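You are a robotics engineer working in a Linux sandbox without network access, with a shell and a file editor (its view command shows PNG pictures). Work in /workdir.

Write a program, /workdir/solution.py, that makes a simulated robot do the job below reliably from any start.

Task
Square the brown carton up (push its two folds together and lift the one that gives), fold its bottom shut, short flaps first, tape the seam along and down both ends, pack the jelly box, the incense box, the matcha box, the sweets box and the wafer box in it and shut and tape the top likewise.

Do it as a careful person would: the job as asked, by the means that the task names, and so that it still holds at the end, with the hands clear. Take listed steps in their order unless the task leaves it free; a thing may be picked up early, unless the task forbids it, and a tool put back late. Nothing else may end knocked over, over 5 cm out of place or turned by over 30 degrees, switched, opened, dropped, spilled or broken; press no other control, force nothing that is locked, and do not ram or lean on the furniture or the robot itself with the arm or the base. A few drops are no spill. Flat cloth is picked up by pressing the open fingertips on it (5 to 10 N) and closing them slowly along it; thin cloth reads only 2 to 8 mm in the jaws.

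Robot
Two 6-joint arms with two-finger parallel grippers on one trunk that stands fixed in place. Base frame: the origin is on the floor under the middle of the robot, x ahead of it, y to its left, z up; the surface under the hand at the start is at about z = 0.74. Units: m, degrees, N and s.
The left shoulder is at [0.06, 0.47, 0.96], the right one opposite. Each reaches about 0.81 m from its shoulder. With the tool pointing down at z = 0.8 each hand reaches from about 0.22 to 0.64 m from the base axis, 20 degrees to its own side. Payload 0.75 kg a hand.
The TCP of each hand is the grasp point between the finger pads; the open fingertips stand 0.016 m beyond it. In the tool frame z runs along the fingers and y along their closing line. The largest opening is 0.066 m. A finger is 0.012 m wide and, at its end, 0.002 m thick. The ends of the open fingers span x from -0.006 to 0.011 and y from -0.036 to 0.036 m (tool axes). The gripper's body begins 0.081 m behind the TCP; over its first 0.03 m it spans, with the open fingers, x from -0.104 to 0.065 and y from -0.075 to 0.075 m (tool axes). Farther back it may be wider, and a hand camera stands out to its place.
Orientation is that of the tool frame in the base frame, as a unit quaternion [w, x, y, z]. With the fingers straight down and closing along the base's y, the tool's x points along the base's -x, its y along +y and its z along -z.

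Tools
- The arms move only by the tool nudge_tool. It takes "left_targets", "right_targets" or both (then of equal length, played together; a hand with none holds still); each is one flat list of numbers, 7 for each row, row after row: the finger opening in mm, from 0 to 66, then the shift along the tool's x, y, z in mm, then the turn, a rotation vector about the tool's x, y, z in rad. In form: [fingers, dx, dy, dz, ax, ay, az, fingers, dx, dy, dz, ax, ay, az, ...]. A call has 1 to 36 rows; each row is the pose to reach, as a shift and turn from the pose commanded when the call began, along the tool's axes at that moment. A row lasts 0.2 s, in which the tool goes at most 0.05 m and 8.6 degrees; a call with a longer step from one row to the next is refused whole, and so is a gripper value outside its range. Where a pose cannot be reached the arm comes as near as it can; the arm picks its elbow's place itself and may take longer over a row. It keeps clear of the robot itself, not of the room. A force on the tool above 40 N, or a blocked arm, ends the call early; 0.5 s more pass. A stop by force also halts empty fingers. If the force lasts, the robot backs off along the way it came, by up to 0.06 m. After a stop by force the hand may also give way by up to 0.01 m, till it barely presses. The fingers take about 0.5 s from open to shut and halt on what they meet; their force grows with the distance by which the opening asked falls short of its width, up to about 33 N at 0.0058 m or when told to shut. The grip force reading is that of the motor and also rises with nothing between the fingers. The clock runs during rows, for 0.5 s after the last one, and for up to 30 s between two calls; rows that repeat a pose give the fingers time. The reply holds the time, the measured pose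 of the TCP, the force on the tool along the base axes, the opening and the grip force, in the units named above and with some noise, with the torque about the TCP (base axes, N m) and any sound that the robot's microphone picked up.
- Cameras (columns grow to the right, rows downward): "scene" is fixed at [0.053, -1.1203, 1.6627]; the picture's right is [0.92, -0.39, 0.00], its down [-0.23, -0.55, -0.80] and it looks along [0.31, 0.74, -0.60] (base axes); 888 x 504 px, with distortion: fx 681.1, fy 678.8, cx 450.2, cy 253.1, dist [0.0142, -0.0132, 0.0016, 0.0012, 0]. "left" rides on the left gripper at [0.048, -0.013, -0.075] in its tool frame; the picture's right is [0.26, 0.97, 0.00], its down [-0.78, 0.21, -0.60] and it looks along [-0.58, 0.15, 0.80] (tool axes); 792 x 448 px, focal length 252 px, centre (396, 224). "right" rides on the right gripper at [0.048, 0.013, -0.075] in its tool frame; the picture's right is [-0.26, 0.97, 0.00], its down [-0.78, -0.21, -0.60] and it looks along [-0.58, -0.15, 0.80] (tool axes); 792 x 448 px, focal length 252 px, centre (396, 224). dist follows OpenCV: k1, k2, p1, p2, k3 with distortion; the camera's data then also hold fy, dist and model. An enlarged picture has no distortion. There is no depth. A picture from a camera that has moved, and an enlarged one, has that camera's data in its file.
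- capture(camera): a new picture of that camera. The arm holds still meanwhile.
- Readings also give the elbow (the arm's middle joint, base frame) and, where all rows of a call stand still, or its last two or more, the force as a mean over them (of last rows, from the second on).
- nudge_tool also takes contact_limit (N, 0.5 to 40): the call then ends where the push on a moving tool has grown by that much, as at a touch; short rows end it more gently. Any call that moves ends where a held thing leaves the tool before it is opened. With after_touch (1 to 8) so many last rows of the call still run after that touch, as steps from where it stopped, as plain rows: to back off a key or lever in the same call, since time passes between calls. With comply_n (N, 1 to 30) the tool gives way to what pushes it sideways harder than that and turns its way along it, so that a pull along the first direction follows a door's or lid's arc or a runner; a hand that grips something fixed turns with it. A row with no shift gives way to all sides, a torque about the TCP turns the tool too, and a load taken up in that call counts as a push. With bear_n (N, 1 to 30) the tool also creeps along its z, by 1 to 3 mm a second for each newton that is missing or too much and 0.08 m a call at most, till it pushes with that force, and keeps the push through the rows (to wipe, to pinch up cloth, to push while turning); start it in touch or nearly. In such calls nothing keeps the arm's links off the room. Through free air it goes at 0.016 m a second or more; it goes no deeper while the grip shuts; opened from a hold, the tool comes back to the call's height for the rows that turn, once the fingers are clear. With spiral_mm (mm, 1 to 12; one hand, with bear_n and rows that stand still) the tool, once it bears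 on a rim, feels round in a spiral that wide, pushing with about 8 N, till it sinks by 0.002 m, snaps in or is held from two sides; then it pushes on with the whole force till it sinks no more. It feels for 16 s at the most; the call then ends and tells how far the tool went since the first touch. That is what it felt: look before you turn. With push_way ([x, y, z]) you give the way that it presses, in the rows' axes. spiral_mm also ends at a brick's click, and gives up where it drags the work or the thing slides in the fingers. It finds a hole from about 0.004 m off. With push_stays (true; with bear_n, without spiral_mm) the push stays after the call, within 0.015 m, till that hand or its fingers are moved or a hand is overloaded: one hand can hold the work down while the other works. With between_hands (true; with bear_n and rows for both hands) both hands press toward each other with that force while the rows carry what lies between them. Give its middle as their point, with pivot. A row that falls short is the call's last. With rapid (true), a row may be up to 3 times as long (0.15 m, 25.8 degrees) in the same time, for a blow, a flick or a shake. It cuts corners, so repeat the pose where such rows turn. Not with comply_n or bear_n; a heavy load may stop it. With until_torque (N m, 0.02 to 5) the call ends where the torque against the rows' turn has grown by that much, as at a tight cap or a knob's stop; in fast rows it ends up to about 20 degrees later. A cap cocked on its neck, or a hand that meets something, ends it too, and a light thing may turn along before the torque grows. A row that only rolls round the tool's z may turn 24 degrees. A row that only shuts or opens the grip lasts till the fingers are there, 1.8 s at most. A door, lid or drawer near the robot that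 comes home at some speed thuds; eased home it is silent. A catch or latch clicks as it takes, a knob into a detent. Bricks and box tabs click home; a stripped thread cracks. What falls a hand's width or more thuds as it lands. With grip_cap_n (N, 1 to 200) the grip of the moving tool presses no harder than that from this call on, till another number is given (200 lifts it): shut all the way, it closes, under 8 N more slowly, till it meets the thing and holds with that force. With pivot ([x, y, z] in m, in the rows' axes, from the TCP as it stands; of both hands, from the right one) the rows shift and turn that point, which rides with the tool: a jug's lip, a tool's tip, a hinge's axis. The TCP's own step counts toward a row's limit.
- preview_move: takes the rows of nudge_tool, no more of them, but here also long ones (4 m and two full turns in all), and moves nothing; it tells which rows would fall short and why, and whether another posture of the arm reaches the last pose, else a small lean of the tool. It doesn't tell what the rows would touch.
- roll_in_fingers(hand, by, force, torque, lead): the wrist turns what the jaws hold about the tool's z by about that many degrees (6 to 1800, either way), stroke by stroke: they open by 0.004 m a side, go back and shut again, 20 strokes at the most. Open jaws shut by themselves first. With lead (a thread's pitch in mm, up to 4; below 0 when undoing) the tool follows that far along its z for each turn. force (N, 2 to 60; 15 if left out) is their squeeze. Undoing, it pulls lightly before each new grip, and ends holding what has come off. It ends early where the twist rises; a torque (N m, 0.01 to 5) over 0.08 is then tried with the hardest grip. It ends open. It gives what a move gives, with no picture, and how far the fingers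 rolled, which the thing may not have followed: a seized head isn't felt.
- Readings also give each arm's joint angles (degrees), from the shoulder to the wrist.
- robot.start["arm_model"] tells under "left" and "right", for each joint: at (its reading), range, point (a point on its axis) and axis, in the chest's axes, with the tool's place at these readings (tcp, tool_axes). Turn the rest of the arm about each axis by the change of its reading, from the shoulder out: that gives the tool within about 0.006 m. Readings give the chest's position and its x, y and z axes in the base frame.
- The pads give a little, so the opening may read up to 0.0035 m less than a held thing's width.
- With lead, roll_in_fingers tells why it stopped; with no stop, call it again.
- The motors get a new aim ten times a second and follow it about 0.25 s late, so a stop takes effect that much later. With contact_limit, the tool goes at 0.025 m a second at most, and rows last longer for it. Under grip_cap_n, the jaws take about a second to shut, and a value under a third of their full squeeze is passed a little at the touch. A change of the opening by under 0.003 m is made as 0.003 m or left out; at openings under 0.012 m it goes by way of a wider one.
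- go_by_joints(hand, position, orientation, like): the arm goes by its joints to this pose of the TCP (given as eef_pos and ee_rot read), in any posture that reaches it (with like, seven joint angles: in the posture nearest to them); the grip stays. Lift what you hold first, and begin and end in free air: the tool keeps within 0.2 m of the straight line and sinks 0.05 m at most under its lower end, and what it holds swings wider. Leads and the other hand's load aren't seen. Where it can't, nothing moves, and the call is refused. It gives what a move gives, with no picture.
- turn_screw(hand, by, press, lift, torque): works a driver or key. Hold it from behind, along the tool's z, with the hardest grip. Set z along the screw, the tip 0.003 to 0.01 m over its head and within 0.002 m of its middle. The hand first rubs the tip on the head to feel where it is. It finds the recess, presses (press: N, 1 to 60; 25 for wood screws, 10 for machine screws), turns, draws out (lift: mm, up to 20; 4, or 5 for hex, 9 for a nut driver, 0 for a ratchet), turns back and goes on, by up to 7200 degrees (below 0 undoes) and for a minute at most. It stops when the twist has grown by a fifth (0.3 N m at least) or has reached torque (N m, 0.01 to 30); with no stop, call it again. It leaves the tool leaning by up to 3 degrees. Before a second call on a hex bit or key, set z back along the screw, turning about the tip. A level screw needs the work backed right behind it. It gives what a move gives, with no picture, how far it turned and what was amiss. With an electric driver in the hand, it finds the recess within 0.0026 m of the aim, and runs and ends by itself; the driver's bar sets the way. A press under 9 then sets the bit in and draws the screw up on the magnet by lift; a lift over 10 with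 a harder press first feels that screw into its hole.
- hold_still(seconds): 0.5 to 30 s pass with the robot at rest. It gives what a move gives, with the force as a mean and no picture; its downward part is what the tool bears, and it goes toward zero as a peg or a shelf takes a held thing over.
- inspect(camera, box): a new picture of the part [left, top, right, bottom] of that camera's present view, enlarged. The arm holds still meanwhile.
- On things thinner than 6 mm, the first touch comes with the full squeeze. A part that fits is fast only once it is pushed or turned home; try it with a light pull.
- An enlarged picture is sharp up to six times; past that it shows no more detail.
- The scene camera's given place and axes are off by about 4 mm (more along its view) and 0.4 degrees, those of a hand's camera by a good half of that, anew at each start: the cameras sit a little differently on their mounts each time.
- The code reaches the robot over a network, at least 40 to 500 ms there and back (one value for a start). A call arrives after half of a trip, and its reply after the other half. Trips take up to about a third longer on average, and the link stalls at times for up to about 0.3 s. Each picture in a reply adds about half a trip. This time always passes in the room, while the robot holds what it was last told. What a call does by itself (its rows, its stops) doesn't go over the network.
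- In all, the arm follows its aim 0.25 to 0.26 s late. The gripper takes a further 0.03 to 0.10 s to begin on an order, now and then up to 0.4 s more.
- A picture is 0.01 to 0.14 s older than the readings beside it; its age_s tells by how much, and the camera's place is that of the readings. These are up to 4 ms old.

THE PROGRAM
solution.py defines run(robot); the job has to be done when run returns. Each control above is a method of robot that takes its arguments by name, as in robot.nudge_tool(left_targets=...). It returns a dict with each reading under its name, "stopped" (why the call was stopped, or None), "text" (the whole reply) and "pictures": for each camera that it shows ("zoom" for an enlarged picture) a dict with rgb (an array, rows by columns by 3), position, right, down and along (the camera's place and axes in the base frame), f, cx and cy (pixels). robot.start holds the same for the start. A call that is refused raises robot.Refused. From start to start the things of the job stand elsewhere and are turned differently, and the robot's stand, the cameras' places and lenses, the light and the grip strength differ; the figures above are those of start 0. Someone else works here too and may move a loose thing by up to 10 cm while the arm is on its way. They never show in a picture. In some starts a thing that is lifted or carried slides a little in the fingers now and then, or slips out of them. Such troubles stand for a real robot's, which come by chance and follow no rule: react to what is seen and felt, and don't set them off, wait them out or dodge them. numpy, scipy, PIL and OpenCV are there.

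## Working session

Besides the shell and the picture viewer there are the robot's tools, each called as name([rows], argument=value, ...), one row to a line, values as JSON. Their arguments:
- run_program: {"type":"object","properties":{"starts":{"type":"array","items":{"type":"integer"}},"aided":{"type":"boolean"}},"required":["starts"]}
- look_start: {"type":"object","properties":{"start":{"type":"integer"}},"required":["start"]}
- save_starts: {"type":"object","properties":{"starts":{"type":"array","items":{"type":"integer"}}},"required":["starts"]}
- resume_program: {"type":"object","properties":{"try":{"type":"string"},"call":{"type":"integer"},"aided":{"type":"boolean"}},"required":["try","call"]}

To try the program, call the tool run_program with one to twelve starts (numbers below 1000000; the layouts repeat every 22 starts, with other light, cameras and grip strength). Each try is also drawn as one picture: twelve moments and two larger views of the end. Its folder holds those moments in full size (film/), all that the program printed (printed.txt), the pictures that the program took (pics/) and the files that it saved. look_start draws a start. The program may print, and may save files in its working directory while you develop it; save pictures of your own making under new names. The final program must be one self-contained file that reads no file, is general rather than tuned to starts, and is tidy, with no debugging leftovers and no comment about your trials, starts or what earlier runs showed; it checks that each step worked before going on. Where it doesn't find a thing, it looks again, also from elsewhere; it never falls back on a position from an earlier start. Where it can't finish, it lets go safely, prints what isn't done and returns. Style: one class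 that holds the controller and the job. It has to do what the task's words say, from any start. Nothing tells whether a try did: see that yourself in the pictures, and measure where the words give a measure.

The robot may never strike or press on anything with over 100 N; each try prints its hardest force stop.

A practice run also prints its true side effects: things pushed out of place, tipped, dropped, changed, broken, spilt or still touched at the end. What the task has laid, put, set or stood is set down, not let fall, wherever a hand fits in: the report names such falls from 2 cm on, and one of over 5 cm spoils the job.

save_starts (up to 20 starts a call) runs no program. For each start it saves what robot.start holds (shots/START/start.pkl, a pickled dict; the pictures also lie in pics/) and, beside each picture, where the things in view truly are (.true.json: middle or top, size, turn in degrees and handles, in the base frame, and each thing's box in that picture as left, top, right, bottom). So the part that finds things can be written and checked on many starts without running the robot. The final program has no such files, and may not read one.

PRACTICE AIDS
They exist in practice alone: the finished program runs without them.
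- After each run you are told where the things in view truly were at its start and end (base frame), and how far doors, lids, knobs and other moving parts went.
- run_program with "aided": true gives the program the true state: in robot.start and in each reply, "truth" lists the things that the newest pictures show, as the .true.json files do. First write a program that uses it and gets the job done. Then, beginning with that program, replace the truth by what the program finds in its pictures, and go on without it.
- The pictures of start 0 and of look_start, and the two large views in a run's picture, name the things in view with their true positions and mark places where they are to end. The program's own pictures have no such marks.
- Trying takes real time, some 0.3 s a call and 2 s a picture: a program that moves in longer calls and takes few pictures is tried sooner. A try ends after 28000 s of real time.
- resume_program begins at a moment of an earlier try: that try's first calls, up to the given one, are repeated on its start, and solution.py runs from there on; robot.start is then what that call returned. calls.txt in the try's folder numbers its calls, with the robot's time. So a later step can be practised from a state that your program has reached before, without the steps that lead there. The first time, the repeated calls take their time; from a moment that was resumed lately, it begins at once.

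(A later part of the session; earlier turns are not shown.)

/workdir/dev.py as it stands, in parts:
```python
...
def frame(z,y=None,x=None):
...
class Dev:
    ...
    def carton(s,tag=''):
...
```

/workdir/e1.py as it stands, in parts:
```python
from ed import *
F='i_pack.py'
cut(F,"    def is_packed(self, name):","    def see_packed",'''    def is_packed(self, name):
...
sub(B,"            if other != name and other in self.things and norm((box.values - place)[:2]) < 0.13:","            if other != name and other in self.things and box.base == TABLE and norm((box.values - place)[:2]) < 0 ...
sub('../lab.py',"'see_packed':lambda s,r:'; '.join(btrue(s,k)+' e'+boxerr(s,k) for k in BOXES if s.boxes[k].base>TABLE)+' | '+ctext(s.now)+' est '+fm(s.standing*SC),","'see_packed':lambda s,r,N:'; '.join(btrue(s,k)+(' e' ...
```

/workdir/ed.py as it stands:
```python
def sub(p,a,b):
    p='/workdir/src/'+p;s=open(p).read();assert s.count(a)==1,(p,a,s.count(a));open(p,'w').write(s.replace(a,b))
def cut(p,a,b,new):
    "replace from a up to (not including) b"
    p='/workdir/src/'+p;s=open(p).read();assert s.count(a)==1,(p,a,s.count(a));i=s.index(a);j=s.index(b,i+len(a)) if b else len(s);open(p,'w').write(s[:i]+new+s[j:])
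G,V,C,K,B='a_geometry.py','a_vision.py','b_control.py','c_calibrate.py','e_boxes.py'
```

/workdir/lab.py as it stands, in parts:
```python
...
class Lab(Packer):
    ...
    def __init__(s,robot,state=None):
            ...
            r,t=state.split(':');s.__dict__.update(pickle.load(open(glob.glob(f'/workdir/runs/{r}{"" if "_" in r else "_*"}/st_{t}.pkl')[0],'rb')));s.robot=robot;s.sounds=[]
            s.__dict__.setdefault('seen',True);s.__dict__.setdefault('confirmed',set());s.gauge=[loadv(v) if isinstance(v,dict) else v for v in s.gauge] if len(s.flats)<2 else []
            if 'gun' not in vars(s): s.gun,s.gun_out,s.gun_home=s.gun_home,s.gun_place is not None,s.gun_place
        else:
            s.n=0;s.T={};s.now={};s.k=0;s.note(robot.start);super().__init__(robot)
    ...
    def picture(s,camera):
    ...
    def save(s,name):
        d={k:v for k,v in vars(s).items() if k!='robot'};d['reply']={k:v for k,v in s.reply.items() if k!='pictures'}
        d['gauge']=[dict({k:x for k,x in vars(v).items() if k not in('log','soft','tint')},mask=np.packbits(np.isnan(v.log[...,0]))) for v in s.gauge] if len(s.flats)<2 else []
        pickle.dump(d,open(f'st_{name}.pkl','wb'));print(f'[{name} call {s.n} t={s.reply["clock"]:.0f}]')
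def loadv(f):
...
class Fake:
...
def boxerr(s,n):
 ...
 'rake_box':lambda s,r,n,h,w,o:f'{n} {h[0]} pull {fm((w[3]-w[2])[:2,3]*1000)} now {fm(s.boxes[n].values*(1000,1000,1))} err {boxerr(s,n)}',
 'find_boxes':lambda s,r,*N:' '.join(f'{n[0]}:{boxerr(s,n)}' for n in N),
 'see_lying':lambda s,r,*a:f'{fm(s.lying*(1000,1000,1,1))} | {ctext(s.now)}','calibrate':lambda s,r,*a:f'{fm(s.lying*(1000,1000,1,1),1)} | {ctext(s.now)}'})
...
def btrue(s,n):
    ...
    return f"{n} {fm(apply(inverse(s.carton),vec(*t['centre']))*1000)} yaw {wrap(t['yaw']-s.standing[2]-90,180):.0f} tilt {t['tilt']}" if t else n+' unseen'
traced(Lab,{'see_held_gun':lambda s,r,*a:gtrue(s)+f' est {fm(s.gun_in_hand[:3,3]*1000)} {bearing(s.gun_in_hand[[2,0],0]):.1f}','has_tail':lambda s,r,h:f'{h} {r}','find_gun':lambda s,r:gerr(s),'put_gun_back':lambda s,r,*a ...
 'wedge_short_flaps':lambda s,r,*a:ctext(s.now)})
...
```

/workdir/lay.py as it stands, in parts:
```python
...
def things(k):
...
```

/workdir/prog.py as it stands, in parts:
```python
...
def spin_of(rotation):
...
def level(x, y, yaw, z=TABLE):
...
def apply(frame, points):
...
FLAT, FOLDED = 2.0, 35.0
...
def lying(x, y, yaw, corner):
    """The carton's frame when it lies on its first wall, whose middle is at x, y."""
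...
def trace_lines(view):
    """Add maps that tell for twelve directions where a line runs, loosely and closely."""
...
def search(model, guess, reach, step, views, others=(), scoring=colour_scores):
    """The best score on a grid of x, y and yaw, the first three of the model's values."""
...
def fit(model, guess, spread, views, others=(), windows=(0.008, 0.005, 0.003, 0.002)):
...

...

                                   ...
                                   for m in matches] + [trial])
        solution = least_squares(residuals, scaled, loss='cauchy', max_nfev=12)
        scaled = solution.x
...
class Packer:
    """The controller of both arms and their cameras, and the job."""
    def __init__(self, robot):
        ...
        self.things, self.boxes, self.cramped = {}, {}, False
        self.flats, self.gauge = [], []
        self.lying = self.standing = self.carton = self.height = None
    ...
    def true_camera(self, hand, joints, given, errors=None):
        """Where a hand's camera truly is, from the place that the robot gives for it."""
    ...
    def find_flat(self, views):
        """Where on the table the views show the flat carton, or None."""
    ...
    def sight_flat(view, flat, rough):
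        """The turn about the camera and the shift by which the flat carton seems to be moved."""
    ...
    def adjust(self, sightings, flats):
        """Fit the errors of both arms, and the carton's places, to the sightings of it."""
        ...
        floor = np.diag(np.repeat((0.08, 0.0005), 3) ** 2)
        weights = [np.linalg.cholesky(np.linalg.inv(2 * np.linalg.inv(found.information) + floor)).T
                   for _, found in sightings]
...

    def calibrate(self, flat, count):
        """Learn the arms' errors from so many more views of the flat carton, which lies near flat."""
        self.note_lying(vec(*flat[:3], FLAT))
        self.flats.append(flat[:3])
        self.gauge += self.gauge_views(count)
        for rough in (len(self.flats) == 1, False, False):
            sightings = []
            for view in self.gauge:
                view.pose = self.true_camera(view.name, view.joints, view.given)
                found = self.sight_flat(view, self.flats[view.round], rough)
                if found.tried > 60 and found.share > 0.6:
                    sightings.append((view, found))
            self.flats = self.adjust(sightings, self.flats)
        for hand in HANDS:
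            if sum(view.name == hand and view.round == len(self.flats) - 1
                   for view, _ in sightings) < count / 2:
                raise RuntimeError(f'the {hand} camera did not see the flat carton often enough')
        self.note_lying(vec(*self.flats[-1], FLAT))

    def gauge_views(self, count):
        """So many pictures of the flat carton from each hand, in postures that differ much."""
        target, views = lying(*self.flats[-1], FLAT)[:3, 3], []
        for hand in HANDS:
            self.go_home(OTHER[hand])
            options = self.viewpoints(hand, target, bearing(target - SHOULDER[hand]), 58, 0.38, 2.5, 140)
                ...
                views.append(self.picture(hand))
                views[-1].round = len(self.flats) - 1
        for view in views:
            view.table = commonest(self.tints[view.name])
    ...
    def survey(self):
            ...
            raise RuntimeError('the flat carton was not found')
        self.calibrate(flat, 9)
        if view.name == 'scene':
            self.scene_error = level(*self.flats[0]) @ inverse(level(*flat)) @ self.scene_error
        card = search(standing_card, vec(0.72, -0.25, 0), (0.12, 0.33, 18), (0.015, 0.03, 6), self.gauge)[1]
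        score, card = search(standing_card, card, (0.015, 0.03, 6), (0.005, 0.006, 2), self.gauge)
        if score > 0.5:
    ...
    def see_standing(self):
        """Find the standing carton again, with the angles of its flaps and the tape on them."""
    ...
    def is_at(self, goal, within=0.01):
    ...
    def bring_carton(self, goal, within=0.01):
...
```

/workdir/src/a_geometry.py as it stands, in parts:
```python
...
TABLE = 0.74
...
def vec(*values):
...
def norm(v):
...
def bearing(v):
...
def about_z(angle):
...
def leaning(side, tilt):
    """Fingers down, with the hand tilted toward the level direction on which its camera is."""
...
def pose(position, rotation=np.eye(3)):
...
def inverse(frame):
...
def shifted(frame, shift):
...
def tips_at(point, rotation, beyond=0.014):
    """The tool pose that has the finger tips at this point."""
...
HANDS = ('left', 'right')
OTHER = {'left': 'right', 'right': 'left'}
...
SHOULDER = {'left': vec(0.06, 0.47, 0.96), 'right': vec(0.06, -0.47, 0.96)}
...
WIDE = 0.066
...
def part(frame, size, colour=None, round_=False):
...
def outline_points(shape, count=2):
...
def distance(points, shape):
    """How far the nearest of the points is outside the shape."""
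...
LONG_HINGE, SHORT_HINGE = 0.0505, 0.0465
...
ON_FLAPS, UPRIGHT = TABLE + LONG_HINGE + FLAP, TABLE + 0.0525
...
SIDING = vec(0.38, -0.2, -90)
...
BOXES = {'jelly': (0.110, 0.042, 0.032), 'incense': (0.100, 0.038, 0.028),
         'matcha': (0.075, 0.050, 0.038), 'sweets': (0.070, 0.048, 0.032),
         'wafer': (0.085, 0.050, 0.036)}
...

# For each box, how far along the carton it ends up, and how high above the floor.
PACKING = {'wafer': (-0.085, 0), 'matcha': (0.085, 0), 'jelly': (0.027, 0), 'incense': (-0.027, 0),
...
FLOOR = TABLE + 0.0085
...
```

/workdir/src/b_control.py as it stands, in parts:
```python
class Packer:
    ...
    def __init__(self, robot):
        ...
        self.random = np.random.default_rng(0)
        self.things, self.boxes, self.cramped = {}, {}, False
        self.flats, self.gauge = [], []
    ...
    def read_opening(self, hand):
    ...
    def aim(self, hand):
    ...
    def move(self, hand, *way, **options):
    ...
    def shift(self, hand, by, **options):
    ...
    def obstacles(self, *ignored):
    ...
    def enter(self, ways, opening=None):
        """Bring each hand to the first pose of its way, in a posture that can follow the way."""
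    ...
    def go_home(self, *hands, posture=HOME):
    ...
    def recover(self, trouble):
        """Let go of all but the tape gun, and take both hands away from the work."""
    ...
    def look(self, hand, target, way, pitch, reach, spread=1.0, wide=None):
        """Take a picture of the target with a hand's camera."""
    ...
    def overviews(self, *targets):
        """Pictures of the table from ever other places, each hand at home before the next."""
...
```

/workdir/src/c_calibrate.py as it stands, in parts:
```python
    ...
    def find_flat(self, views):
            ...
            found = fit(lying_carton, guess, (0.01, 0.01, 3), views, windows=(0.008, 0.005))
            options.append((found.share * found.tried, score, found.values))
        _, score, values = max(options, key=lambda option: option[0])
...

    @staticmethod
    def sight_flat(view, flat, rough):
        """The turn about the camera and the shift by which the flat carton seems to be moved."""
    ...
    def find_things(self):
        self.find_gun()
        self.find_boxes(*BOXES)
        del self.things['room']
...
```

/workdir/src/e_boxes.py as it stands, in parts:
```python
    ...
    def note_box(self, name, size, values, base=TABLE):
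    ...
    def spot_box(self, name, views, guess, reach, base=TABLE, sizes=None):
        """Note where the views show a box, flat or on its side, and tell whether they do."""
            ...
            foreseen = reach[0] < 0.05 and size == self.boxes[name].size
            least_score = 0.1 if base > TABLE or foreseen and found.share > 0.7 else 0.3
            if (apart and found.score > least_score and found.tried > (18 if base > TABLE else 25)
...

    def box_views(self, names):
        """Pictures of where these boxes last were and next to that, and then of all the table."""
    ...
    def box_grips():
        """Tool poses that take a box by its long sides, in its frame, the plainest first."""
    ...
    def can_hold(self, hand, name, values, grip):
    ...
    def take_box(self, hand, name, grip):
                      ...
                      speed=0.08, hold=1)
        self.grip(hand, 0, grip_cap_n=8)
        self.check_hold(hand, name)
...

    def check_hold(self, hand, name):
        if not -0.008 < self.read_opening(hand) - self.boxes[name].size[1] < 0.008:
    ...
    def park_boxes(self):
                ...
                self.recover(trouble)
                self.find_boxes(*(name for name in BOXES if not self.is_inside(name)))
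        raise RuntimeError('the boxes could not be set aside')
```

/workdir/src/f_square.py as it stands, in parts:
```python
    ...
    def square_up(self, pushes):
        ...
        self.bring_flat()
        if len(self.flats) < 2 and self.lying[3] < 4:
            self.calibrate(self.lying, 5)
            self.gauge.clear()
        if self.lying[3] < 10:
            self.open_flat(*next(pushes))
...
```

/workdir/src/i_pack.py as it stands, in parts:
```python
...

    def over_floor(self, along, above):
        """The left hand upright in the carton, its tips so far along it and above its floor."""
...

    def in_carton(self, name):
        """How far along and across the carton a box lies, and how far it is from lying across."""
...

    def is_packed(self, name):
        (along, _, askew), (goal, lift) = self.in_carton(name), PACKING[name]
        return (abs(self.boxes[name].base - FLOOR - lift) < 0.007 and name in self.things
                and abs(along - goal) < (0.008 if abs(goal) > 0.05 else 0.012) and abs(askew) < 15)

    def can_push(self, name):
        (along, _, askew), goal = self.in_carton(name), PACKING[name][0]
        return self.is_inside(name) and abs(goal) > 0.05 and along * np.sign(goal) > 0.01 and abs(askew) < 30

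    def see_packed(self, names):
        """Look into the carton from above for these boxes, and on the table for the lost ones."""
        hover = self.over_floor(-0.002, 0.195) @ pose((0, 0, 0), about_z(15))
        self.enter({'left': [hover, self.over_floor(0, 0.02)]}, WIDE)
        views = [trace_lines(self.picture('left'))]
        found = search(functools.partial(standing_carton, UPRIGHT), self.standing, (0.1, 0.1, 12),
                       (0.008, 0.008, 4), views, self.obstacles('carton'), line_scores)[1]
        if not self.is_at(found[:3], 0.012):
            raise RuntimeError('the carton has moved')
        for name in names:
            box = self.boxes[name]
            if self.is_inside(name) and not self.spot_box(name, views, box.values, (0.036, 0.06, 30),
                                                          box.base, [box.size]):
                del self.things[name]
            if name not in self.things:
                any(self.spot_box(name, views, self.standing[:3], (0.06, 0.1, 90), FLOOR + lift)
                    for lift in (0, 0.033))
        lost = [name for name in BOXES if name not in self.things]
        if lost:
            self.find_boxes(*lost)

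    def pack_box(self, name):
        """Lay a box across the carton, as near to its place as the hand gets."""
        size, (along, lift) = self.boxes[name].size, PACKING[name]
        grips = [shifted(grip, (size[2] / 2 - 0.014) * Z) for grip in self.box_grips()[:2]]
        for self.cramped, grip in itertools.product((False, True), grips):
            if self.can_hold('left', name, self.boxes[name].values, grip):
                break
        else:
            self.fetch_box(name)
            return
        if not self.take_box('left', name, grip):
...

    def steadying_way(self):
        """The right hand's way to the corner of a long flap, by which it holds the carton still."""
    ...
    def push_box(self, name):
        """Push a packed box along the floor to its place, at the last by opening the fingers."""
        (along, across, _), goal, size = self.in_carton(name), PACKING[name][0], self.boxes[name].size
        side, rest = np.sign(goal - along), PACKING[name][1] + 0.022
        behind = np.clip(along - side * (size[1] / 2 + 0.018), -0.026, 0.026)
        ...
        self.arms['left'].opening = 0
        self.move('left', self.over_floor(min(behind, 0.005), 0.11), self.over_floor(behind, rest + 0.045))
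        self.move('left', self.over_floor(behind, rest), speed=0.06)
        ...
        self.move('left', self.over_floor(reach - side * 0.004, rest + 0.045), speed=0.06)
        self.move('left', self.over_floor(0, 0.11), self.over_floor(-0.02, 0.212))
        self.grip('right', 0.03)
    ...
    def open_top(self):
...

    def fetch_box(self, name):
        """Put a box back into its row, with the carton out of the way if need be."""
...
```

```bash
cd /workdir && cat > /tmp/a.py <<'E'
from ed import *
cut('e_boxes.py',"            least_score = 0.1 if","                options.append((found.share","""            if (apart and found.tried > (18 if base > TABLE else 25)
                    and found.score > (0.14 if foreseen or base > TABLE else 0.3)
                    and found.share > (0.3 if foreseen else 0.55)
                    and found.score + found.share > (0.6 if base > TABLE else 0.72)):
""")
cut('e_boxes.py',"    def box_views(self, names):","    @staticmethod\n    def box_grips",'''    def box_views(self, missing):
        """Pictures of where the missing boxes last were and next to that, then of all the table."""
        for aside in (0, 0, -0.07, 0.07):
            places = [self.boxes[name].frame[:3, 3] for name in missing if name in self.boxes]
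            if places:
                target = np.mean(places, axis=0) + aside * Y
                hand = 'left' if target[1] > -0.1 else 'right'
                self.go_home(OTHER[hand])
                yield self.look(hand, target, bearing(target - SHOULDER[hand]), 72, 0.38, 0.8, 0)
        yield from self.overviews(*(vec(x, y, TABLE) for x, y in (
            (0.45, 0.08), (0.55, -0.1), (0.33, 0.1), (0.55, 0.2))))

    def find_boxes(self):
        """Search the table afresh for all boxes that are not in the carton."""
        missing = [name for name in BOXES if not self.is_inside(name)]
        self.go_home(*HANDS)
        for name in missing:
            self.things.pop(name, None)
        for view in self.box_views(missing):
            for name in tuple(missing):
                if self.spot_box(name, [view], vec(0.48, 0, 0), (0.28, 0.42, 90)):
                    missing.remove(name)
            if not missing:
                return
        raise RuntimeError(f'the {missing[0]} box was not found')

    def review_boxes(self, hand, name):
        """Look at a box and its neighbours from close by, and tell whether it is still there.

        If it does not show, it is searched for, and what that search finds is then believed.
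        """
        view, place = self.picture(hand), self.boxes[name].values
        for other, box in list(self.boxes.items()):
            if (other != name and other in self.things and box.base == TABLE
                    and norm((box.values - place)[:2]) < 0.13):
                self.spot_box(other, [view], box.values, (0.012, 0.012, 0), sizes=[box.size])
        if (self.spot_box(name, [view], place, (0.036, 0.036, 30))
                or name in self.searched and norm((self.searched[name] - place)[:2]) < 0.007):
            return True
        self.find_boxes()
        self.searched[name] = self.boxes[name].values
        return False

''')
sub('e_boxes.py',"self.find_boxes(*(name for name in BOXES if not self.is_inside(name)))","self.find_boxes()")
sub('c_calibrate.py',"self.find_boxes(*BOXES)","self.find_boxes()")
sub('b_control.py',"self.things, self.boxes, self.cramped = {}, {}, False","self.things, self.boxes, self.searched, self.cramped = {}, {}, {}, False")
cut('a_geometry.py',"# For each box, how far along the carton","FLOOR =","""# How far along the carton each box ends up; the last one lies on the two before it.
PACKING = {'wafer': -0.085, 'matcha': 0.085, 'jelly': 0.027, 'incense': -0.027, 'sweets': 0}
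""")
cut('i_pack.py',"    def over_floor(self","    def in_carton",'''    def over_floor(self, along, above, turn=0):
        """The left hand upright in the carton, its tips so far along it and above its floor."""
        return self.carton @ tips_at(vec(along, -0.008, above - SHORT_HINGE + 0.0015),
                                     about_z(turn) @ leaning(-Y, 0))

    def lift_for(self, name):
        """How high above the carton's floor a box is to lie."""
        *_, one, other, last = PACKING
        return max(self.boxes[one].size[2], self.boxes[other].size[2]) - 0.001 if name == last else 0

''')
cut('i_pack.py',"    def is_packed(self","    def steadying_way",'''    def is_packed(self, name):
        (along, _, askew), goal = self.in_carton(name), PACKING[name]
        return (self.is_inside(name) and abs(askew) < 15
                and abs(along - goal) < (0.008 if abs(goal) > 0.05 else 0.012))

    def can_push(self, name):
        (along, _, askew), goal = self.in_carton(name), PACKING[name]
        return abs(goal) > 0.05 and along * np.sign(goal) > 0.01 and abs(askew) < 30

    def see_packed(self, name):
        """Look into the carton from above for this box, and on the table for any that is lost."""
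        self.enter({'left': [self.over_floor(-0.002, 0.195, -15), self.over_floor(0, 0.02)]}, WIDE)
        views, box = [trace_lines(self.picture('left'))], self.boxes[name]
        found = search(functools.partial(standing_carton, UPRIGHT), self.standing, (0.1, 0.1, 12),
                       (0.008, 0.008, 4), views, self.obstacles('carton'), line_scores)[1]
        if not self.is_at(found[:3], 0.012):
            raise RuntimeError('the carton has moved')
        if self.is_inside(name) and not self.spot_box(name, views, box.values, (0.036, 0.06, 30),
                                                      box.base, [box.size]):
            del self.things[name]
        if name not in self.things:
            any(self.spot_box(name, views, self.standing[:3], (0.06, 0.1, 90), FLOOR + lift)
                for lift in (self.lift_for(name), 0.033, 0))
        if any(other not in self.things for other in BOXES):
            self.find_boxes()

    def lay_box(self, name):
        """Lay the held box across the carton, as near to its place as the hand gets."""
        size, lift = self.boxes[name].size, self.lift_for(name)
        along, rest = np.clip(PACKING[name], -0.028, 0.028), lift + size[2] - 0.014
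        over, down = self.over_floor(along, rest + 0.042), self.over_floor(along, rest + 0.004)
        self.move('left', over, speed=0.08)
        self.move('left', down, speed=0.04, hold=1)
        self.arms['left'].load = []
        self.note_box(name, size, vec(*down[:2, 3], self.standing[2] + 90), FLOOR + lift)
        self.grip('left', min(self.read_opening('left') + 0.009, WIDE), grip_cap_n=200)
        self.move('left', over, speed=0.06)
        self.grip('left', WIDE)
        self.move('left', *self.way_in(along)[::-1])

    def way_in(self, along):
        return [self.over_floor(-0.02, 0.212), self.over_floor(np.clip(along, -0.028, 0.005), 0.11)]

    def packing_grip(self, name):
        """A grip from straight above in which the left hand can take a box, or None."""
        box = self.boxes[name]
        grips = [shifted(grip, (box.size[2] / 2 - 0.014) * Z) for grip in self.box_grips()[:2]]
        for self.cramped, grip in itertools.product((False, True), grips):
            if self.can_hold('left', name, box.values, grip):
                return grip
        return None

    def pack_box(self, name, grip):
        if self.take_box('left', name, grip):
            way = self.way_in(PACKING[name])
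            self.shift('left', 0.06 * Z, speed=0.1)
            self.enter({'left': way + [self.over_floor(0, 0.02)]})
            self.check_hold('left', name)
            self.move('left', way[1], speed=0.08)
            self.lay_box(name)

    def reseat_box(self, name):
        """Take up a box that lies amiss in the carton, if the hand gets at it, and lay it again."""
        box, (along, _, askew) = self.boxes[name], self.in_carton(name)
        others = [p for other in BOXES if other != name and self.is_inside(other)
                  and self.boxes[other].base > box.base - 0.01 for p in self.things[other]]
        if (abs(along) > 0.034 or abs(askew) > 30
                or distance(outline_points(self.things[name], 5), others) < 0.006):
            return
        rest, turn = box.base - FLOOR + box.size[2] - 0.014, np.clip(askew, -12, 12)
        along = np.clip(along, -0.028, 0.028)
        over, down = (self.over_floor(along, rest + above, turn) for above in (0.042, 0.002))
        self.enter({'left': self.way_in(along) + [down]}, min(box.size[1] + 0.014, WIDE))
        self.move('left', self.way_in(along)[1], over, speed=0.08)
        self.move('left', down, speed=0.04, hold=1)
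        self.hold_box('left', name)
        self.move('left', over, speed=0.06)
        self.lay_box(name)

''')
sub('i_pack.py',"(along, across, _), goal, size = self.in_carton(name), PACKING[name][0], self.boxes[name].size\n        side, rest = np.sign(goal - along), PACKING[name][1] + 0.022","along, goal, size = self.in_carton(name)[0], PACKING[name], self.boxes[name].size\n        side, rest = np.sign(goal - along), 0.022")
sub('i_pack.py',"self.move('left', self.over_floor(min(behind, 0.005), 0.11), self.over_floor(behind, rest + 0.045))","self.move('left', self.way_in(behind)[1], self.over_floor(behind, rest + 0.045))")
sub('i_pack.py',"self.move('left', self.over_floor(0, 0.11), self.over_floor(-0.02, 0.212))","self.move('left', *self.way_in(0)[::-1])")
cut('i_pack.py',"    def fetch_box(self","",'''    def fetch_box(self, name, failures):
        """Take a step that makes a box easier to take, with the carton out of the way if need be."""
        step, self.cramped = None, False
        if sum(failures.values()) < 5:
            with contextlib.suppress(RuntimeError):
                step = self.plan_parking([name], failures)
        if step:
            step()
            return
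        failures.clear()
        with self.with_contents():
            self.bring_carton(SIDING, 0.03)
        self.park_boxes()
        with self.with_contents():
            self.open_top()

    def advance_box(self, name, failures):
        """Take the next step that brings a box toward its place in the carton."""
        if not self.is_inside(name):
            grip = self.packing_grip(name)
            if grip is None:
                self.fetch_box(name, failures)
            else:
                self.pack_box(name, grip)
        elif self.can_push(name):
            self.push_box(name)
        else:
            self.reseat_box(name)

    def pack(self):
        """Pack the boxes, four side by side and one on top, clear of the flaps' way."""
        self.open_top()
        lost = False
        for name in PACKING:
            retouches, failures = 0, collections.Counter()
            for _ in range(16):
                try:
                    if lost:
                        with self.with_contents():
                            self.see_standing()
                            self.open_top()
                    else:
                        self.advance_box(name, failures)
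                    self.see_packed(name)
                    lost, retouches = False, retouches + self.is_inside(name)
                except RuntimeError as trouble:
                    self.recover(trouble)
                    lost = True
                if not lost and (self.is_packed(name) or self.is_inside(name) and retouches > 3):
                    break
            else:
                raise TimeoutError(f'the {name} box could not be packed')
        self.things = {name: shape for name, shape in self.things.items() if name not in BOXES}
''')
cut('e_boxes.py',"        self.grip(hand, 0, grip_cap_n=8)","    def check_hold",'''        self.hold_box(hand, name)
        return True

    def hold_box(self, hand, name):
        self.grip(hand, 0, grip_cap_n=8)
        self.check_hold(hand, name)
        del self.things[name]
        self.arms[hand].load = [part(inverse(self.aim(hand)) @ self.boxes[name].frame, self.boxes[name].size)]
        self.arms[hand].origin = self.aim(hand)

''')
sub('../lab.py',"s.__dict__.setdefault('confirmed',set())","s.__dict__.setdefault('searched',{})")
sub('../lab.py',"""'find_boxes':lambda s,r,*N:' '.join(f'{n[0]}:{boxerr(s,n)}' for n in N)""","""'find_boxes':lambda s,r:' '.join(f'{n[0]}:{boxerr(s,n)}' for n in BOXES if not s.is_inside(n))""")
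sub('../lab.py',"""'see_packed':lambda s,r,N:'; '.join(btrue(s,k)+(' e'+boxerr(s,k))*(k in N) for k in BOXES if s.boxes[k].base>TABLE and(k==N[0] or N==['sweets']))""","""'reseat_box':lambda s,r,n:n,'fetch_box':lambda s,r,n,f:n,'see_packed':lambda s,r,N:'; '.join(btrue(s,k)+(' e'+boxerr(s,k))*(k==N) for k in BOXES if s.boxes[k].base>TABLE and(k==N or N=='sweets'))""")
E
python - < /tmp/a.py && ./build.sh && cat > /tmp/a.py <<'E'
from lab import *
s=Lab(None,'110_start10:packed')
a=s.over_floor(-0.002,0.195)@pose((0,0,0),about_z(15));b=s.over_floor(-0.002,0.195,-15)
print(np.abs(a-b).max())
# turn sign: box askew +10 -> fingers' closing line must turn by +10
print(bearing(s.over_floor(0,0.02,10)[:3,1]),bearing(s.over_floor(0,0.02)[:3,1]),s.standing[2])
print(s.lift_for('sweets'),s.lift_for('jelly'))
E
python - < /tmp/a.py; grep -n "def distance" -A14 src/a_geometry.py; cat runs/110_start21/log.txt | cut -c1-140 | sed -n '/^\[packed/,$p'; grep -B3 -A2 'cannot reach' runs/110_start21/log.txt | cut -c1-150
```

```text
0.0
99.4676404238411 89.46764042384112 -90.5323595761589
0.031 0
272:def distance(points, shape):
273-    """How far the nearest of the points is outside the shape."""
274-    return min((float((np.abs(apply(inverse(p.pose), points)) - np.divide(p.size, 2)).max(1).min())
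275-                for p in shape), default=1.0)
276-
277-
278-LENGTH, WIDTH, BOARD, FLAP = 0.22, 0.15, 0.0035, 0.076
279-LONG_HINGE, SHORT_HINGE = 0.0505, 0.0465
280-FLAT, FOLDED = 2.0, 35.0
281-CORNERS = (FLAT, 20, 35, 50, 65, 80, 90, 100)
282-ON_FLAPS, UPRIGHT = TABLE + LONG_HINGE + FLAP, TABLE + 0.0525
283-BENCH = {ON_FLAPS: vec(0.36, -0.04, -90), UPRIGHT: vec(0.353, -0.002, -90)}
284-SIDING = vec(0.38, -0.2, -90)
285-FLAPS = ('near', 'right', 'far', 'left')
286-LONG_FLAP = {'left': 'near', 'right': 'far'}
[packed call 534 t=1690]
#544 true 348,-2,-91,92,-30,75,-33,78 err 4,-4,-0,0,0,-0,1,2 score 191  
#556 wedge_short_flaps mid 348,-2,792 yaw 88.8 +v tilt 0 w 88 bb=90 bt=-33 fb=90 ft=-30 lb=90 lt=91 rb=90 rt=96
#576 true 348,-5,-93,92,53,89,52,89 err 3,-6,-1,-0,1,0,0,1 score 173  
[shut2 call 576 t=1817]
#586 true 384,-136,-39,92,53,89,52,89 err 2,-5,-0,0,-1,-3,1,2 score 152  
#597 see_held_gun H -22,-5,-25 th 44.5 a 1.8 o 21.6 est -19,-0,-23 46.7
#601 see_held_gun H -29,5,-24 th 44.5 a 1.0 o 21.6 est -25,0,-29 44.6
   !603 heard: rip, snap, rip
#603 roll_tape start rsr
#604 roll_tape first end rrr
   !608 heard: rip, snap, rip
#608 roll_tape seam rrrrrsr
   !609 heard: rip, rip, snap, rip
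#609 roll_tape second end rrsr
   !610 heard: snap
#618 put_gun_back at 416,-616,12 true 418,-612,769,12.0 tilt 0
   low score 49
   low score -27
   low score -35
   low score -59
#627 true 385,-129,-37,92,90,79,86,90 err 1,-4,-0,0,-51,0,0,-2 score 112  
#638 see_held_gun H -19,-4,-24 th 44.3 a 1.5 o 21.6 est -23,0,-27 45.2
#643 see_held_gun H -27,5,-24 th 44.7 a 1.0 o 21.6 est -23,0,-29 44.7
   !645 heard: rip, snap, rip
#645 roll_tape start rsr
#646 roll_tape first end rrrr
#650 roll_tape seam rrrrrrr
   !651 heard: rip, rip, snap, rip
#651 roll_tape second end rrsr
   !652 heard: snap
#660 put_gun_back at 417,-614,12 true 419,-609,769,12.0 tilt 0
#665 true 386,-120,-36,92,90,90,90,90 err 2,-5,-0,-0,-2,-2,-2,-2 score 91 taped 
#667 has_tail left True
#670 has_tail right True
[done call 670 t=2210]
The carton is packed and taped.
#76 shift_box matcha l 0/0 off 1,0,1 err 5,-6,-0
#88 shift_box jelly l 0/0 off 0,0,0 err 5,-6,-1
#100 shift_box incense l 12/0 off 0,-3,0 err 5,-6,-1
#106 shift_box RAISED the left hand cannot reach [0.603 0.136 0.84 ]
Trouble: the left hand cannot reach [0.603 0.136 0.84 ]
#117 find_boxes j:6,-7,-0 i:6,-6,-1 m:5,-6,-0 s:5,-7,-1 w:3,-7,-1
#130 shift_box sweets l 24/-0 off 0,-3,-0 err 5,-3,-0
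```

```bash
cd /workdir && cat src/h_tape.py
```

```text
    # ------------------------------------------------------------ taping

    def gun_way(self, place):
        """The way down to the gun at a place, a little askew where the wrist needs it."""
        ways = []
        for roll, flatter in itertools.product((0, 4, -4, 8, -8), (0, 10, 20)):
            tool = place @ GUN_GRIP @ pose((0, 0, 0), about_z(roll))
            ways.append([shifted(tool, height * Z) @ pose((0, 0, 0), about_y(flatter * height / 0.13))
                         for height in (0.13, 0.05, 0)])
        return self.best_way('right', ways, WIDE, 'gun')

    def handy_place(self, place):
        """The place nearest to this one at which the hand can come down behind the lying gun."""
        others, yaw = self.obstacles('gun'), bearing(place[:, 0])
        options = [level(*place[:2, 3] + (dx, dy), turned, place[2, 3])
                   for dx in (0, 0.02, 0.04, 0.06, 0.09, -0.04) for dy in (0, -0.04, -0.1)
                   for turned in (yaw, yaw + 10, 5)]
        for option in sorted(options, key=lambda option: steps(place, option, 0.002, 1)):
            if (self.is_open('right', self.gun_way(option), WIDE, ['gun']) and (
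                    steps(place, option, 0.002, 1) == 1
                    or distance(outline_points(placed(option, GUN + GUN_NOSE), 3), others) > 0.01)):
                return option
        return place

    def note_gun(self, place):
        self.gun = place
        self.things['gun'] = placed(place, GUN + GUN_NOSE)

    def slide_gun(self, goal):
        """Pinch the gun's handle from above, and slide it over the table."""
        stops, ways = [self.gun, goal], []
        if steps(*stops, 1, 40) > 1:
            stops[1:1] = [pose(GUN_TURNING_PLACE, stop[:3, :3]) for stop in stops]
        for facing, tilt in itertools.product((X, -X), (0, 15, -15)):
            tools = [place @ tips_at(vec(0.035, 0, -0.012), leaning(facing, tilt)) for place in filled(stops)]
            ways.append([shifted(tools[0], 0.08 * Z), *tools, shifted(tools[-1], 0.08 * Z)])
        way = self.best_way('right', ways, 0.05, 'gun')
        self.enter({'right': way}, 0.05)
        self.move('right', way[1], speed=0.08)
        self.grip('right', 0, grip_cap_n=200)
        self.move('right', *way[2:-1], speed=0.05, turn=20, hold=1)
        self.note_gun(goal)
        self.grip('right', 0.05)
        self.move('right', way[-1])

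    def take_gun(self):
        """Grip the gun's handle so that its rear comes to bear on the palm, and lift it."""
        self.go_home('left')
        if 'gun' not in self.things:
            self.find_gun()
        if steps(self.gun, self.handy_place(self.gun), 0.002, 1) > 1:
            self.find_gun()
            self.borrow_gun()
            self.slide_gun(self.handy_place(self.gun))
        way, planned = self.gun_way(self.gun), self.gun
        self.enter({'right': way}, WIDE)
        for station in way[1:]:
            if not self.spot_gun(self.picture('right'), self.gun, 0.024, 10):
                del self.things['gun']
            if 'gun' not in self.things or steps(planned, self.gun, 0.012, 4) > 1:
                raise RuntimeError('the tape gun is not where it was')
            self.move('right', self.gun @ inverse(planned) @ station, speed=0.08, hold=1)
        self.borrow_gun()
        self.grip('right', 0, grip_cap_n=200)
        self.wait(1)
        del self.things['gun']
        self.note_held_gun(GUN_IN_HAND)
        self.arms['right'].origin = self.aim('right')
        self.check_gun()
        self.move('right', *way[1::-1], speed=0.06)
        self.see_held_gun()

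    def borrow_gun(self):
        """Note where the gun belongs, which is a new place only if someone else has moved it."""
        if not self.gun_out and (self.gun_home is None or steps(self.gun_home, self.gun, 0.035, 20) > 1):
            self.gun_home = self.gun
        self.gun_out = True

    def note_held_gun(self, values):
        self.gun_in_hand = held_gun(values)
        self.arms['right'].load = placed(self.gun_in_hand, GUN + GUN_NOSE)

    def has_gun(self):
        return len(self.arms['right'].load) > 1 and 0.012 < self.read_opening('right') < 0.028

    def check_gun(self):
        if not self.has_gun():
            raise RuntimeError('the tape gun is not in the fingers')

    def see_held_gun(self):
        """Measure how the gun sits in the fingers."""
        self.check_gun()
        view, tool = self.picture('right'), self.tool('right')
        fits = [fit(lambda values: placed(tool @ held_gun(values), GUN[::-1]),
                    GUN_IN_HAND + np.r_[slide * held_gun(GUN_IN_HAND)[:3, 0], pitch],
                    (0.004, 0.0015, 0.004, 3), [view], windows=(0.008, 0.005, 0.003, 0.002))
                for slide in (0, -0.006, 0.006, -0.012, 0.012) for pitch in (0, 4, -4)]
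        best = max(fits, key=lambda found: found.share - 0.004 * norm(
            (found.values - GUN_IN_HAND) * (1000, 1000, 1000, 1)))
        if best.share > 0.6:
            self.note_held_gun(best.values * (1, 0, 1, 1))

    def put_gun_back(self, above):
        """Lay the gun down nose first, so that it turns level in the fingers."""
        place = self.handy_place(self.gun_home)
        way = self.gun_way(place)
        self.enter({'right': way})
        self.move('right', way[1])
        self.check_gun()
        self.move('right', shifted(way[2], above * Z), speed=0.04, hold=1)
        self.arms['right'].load = []
        self.note_gun(place)
        self.grip('right', 0.05)
        self.move('right', *way[1::-1])
        if not self.spot_gun(self.picture('right'), place, 0.024, 10):
            self.find_gun()

    def stow_gun(self):
        """Put the gun back where it lay, or slide it there if it has slipped."""
        for attempt in range(6):
            if not self.gun_out:
                return
            try:
                if self.has_gun():
                    self.put_gun_back(0.003 + 0.003 * attempt)
                else:
                    self.find_gun()
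                    if steps(self.gun, self.gun_home, 0.025, 15) > 1:
                        self.slide_gun(self.gun_home)
                        continue
                self.gun_out = steps(self.gun, self.gun_home, 0.025, 15) > 1
            except RuntimeError as trouble:
                self.recover(trouble)
        if self.gun_out:
            raise TimeoutError('the tape gun could not be put back')

    def tape_way(self, carton, *stages):
        """The right hand's poses for these stages of the roller's path."""
        grip = pose(-ROLLER) @ inverse(self.gun_in_hand)
        return [carton @ pose(vec(along, 0, above) / 1000 + (LONG_HINGE + BOARD) * Z,
                              about_y(dip) @ axes(-Y, X)) @ grip
                for stage in stages for along, above, dip in TAPE_PATH[stage]]

    @staticmethod
    def holding_way(carton):
        """The left hand's way: astride of the seam to keep it shut, then beside it."""
        top = LONG_HINGE + BOARD
        astride = [tips_at(vec(-0.05, 0, top + above), leaning(-X, 35)) for above in (0.07, -0.012, 0.04)]
        beside = [tips_at(vec(-0.04, 0.056, top + above), leaning(heading(131), 40))
                  for above in (0.03, -0.018)]
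        return [carton @ tool for tool in astride + beside] + [
            carton @ shifted(beside[0], 0.06 * Z + 0.05 * heading(131))]

    def taping_place(self):
        """A place for the carton at which both hands can follow their ways."""
        def ease(place):
            carton = level(*place, self.height)
            way = self.tape_way(carton, *TAPE_PATH)
            least, joints = self.entry('right', way)
            if joints is None:
                return -9
            gun = outline_points([p for tool in way for p in placed(tool @ self.gun_in_hand, GUN + GUN_NOSE)])
            return min(least, self.entry('left', self.holding_way(carton))[0],
                       distance(gun, self.obstacles('carton')) * 500, 8)
        return max((vec(x, y, yaw) for yaw in (-40, -32) for x in (0.385, 0.405)
                    for y in (-0.14, -0.12, -0.17)), key=ease)

    def roll_tape(self, stage):
        """Take the roller through a stage, and give the sounds that the tape made."""
        self.sounds = []
        self.move('right', *self.tape_way(self.carton, stage), speed=0.03, turn=12)
        return self.sounds

    def run_gun(self):
        """Run the gun up one end, along the seam and down the other end, and part the tape."""
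        self.take_gun()
        holding = self.holding_way(self.carton)
        self.enter({'right': self.tape_way(self.carton, *TAPE_PATH)})
        self.enter({'left': holding}, WIDE)
        self.move('left', holding[1], speed=0.05)
        self.see_held_gun()
        self.move('right', *self.tape_way(self.carton, 'approach'))
        self.roll_tape('start')
        up = self.roll_tape('first end')
        self.move('left', holding[2])
        self.arms['left'].opening = 0
        self.move('left', *holding[3:5], speed=0.08)
        along, down = self.roll_tape('seam'), self.roll_tape('second end')
        self.one_strip = set(up) == set(along) == set(down[:1]) == {'rip'}
        self.move('right', *self.tape_way(self.carton, 'leave'), speed=0.06, turn=20)
        self.expect(near=88, far=88, left=88, right=88)
        self.move('left', holding[5])

    def lay_tape(self):
        self.shut_end()
        self.gun_in_hand = held_gun(GUN_IN_HAND)
        self.bring_carton(self.taping_place())
        try:
            self.run_gun()
        except RuntimeError as trouble:
            self.recover(trouble)
        self.stow_gun()

    def has_tail(self, hand):
        """Whether the tape runs well down the end that faces this hand."""
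        out = SIDE[hand] * self.carton[:3, 0]
        view = self.look(hand, self.carton[:3, 3] + out * LENGTH / 2,
                         bearing(-out) - 30 * (hand == 'right'), 38, 0.3, 0.6)
        contrasts = np.fmax.reduce([tape_contrasts([view], self.carton, np.array(
            [(SIDE[hand] * 0.114, across, LONG_HINGE + BOARD - depth)
             for depth in np.linspace(0.018, 0.038, 6)]))[0] for across in (-0.012, 0, 0.012)])
        return np.sum(contrasts > 0.15) >= 5

    def tape_end(self):
        """Tape the upper end, and again if no single strip runs from one end down the other."""
        for _ in range(3):
            self.taped = self.one_strip = False
            self.persist('tape the seam', self.lay_tape, lambda: self.taped, 5)
            if self.one_strip and all(map(self.has_tail, HANDS)):
                return
        print('The tape may not reach far enough down one end.')
```

```bash
cd /workdir && cat > /tmp/a.py <<'E'
from ed import *
cut('c_calibrate.py',"        weights = [np.linalg.cholesky","        solution = least_squares","""        weights = [np.linalg.cholesky(np.linalg.inv(2 * np.linalg.inv(seen.information) + floor)).T
                   for seen in sightings]

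        def residuals(scaled):
            values, result = middle + scaled * spread, []
            for seen, weight in zip(sightings, weights):
                errors = values[:36].reshape(2, 18)[HANDS.index(seen.hand)]
                motion = (seen.pose @ inverse(self.true_camera(seen.hand, seen.joints, seen.given, errors))
                          @ level(*values[36:].reshape(-1, 3)[seen.round]) @ inverse(level(*seen.flat)))
                eye = seen.pose[:3, 3]
                miss = weight @ (np.r_[spin_of(motion[:3, :3]), apply(motion, eye) - eye] - seen.values)
                result.append(miss / (1 + miss @ miss / 25) ** 0.25)
            return np.concatenate(result + [scaled])
""")
cut('c_calibrate.py',"    def calibrate(self","    def gauge_views",'''    def calibrate(self, flat, count):
        """Learn the arms' errors from so many new views of the flat carton, and give the views."""
        self.note_lying(vec(*flat[:3], FLAT))
        self.flats.append(flat[:3])
        views = self.gauge_views(count)
        for rough in (not self.sightings, False, False):
            sightings = []
            for view in views:
                view.pose = self.true_camera(view.name, view.joints, view.given)
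                found = self.sight_flat(view, self.flats[-1], rough)
                if found.tried > 60 and found.share > 0.6:
                    sightings.append(SimpleNamespace(
                        hand=view.name, joints=view.joints, given=view.given, pose=view.pose,
                        round=len(self.flats) - 1, flat=self.flats[-1], values=found.values,
                        information=found.information))
            self.flats = self.adjust(self.sightings + sightings, self.flats)
        for hand in HANDS:
            if sum(seen.hand == hand for seen in sightings) < count / 2:
                raise RuntimeError(f'the {hand} camera did not see the flat carton often enough')
        self.sightings += sightings
        self.note_lying(vec(*self.flats[-1], FLAT))
        return views

''')
sub('c_calibrate.py',"                views[-1].round = len(self.flats) - 1\n","")
sub('c_calibrate.py',"        self.calibrate(flat, 9)\n","        views = self.calibrate(flat, 9)\n")
sub('c_calibrate.py',"level(*self.flats[0]) @","level(*self.flats[-1]) @")
sub('c_calibrate.py',"(0.015, 0.03, 6), self.gauge)[1]","(0.015, 0.03, 6), views)[1]")
sub('c_calibrate.py',"(0.005, 0.006, 2), self.gauge)","(0.005, 0.006, 2), views)")
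sub('f_square.py',"""        if len(self.flats) < 2 and self.lying[3] < 4:
            self.calibrate(self.lying, 5)
            self.gauge.clear()
""","""        if not self.recalibrated and self.lying[3] < 4:
            self.recalibrated = True
            self.calibrate(self.lying, 5)
""")
sub('b_control.py',"self.flats, self.gauge = [], []","self.flats, self.sightings, self.recalibrated = [], [], False")
cut('../lab.py',"        d['gauge']=","        pickle.dump(d,open(f'st_","")
cut('../lab.py',";s.gauge=[loadv(v)","\n            if 'gun' not in vars",";s.__dict__.pop('gauge',0);s.__dict__.setdefault('sightings',[]);s.__dict__.setdefault('recalibrated',True)")
E
python - < /tmp/a.py && ./build.sh && grep -n "gauge" prog.py | head
cat > /tmp/a.py <<'E'
from lab import *
V=views('110_start10','00[0-4]*')
s0=Lab(None,'110_start10:found')
s=Packer(Fake(10));s.things={}
flat=s.find_flat([V[0]]);G=[v for v in V[1:]][:18]
for v in G: v.pose=v.given
s.gauge_views=lambda n:G
s.calibrate(flat,9);print(s.flats,s0.flats,len(s.sightings))
for h in HANDS: print(np.abs(s.arms[h].errors-s0.arms[h].errors).max())
G=G[::2];s.calibrate(s.lying,4);print(s.flats,len(s.sightings))
E
python - < /tmp/a.py
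```

```text
1237:        views = self.gauge_views(count)
1256:    def gauge_views(self, count):
[array([  0.5001,  -0.1492, -96.6428])] [array([  0.5001,  -0.1492, -96.6428])] 18
0.0
0.0
[array([  0.5001,  -0.1491, -96.5957]), array([  0.5   ,  -0.1492, -96.6071])] 27
```

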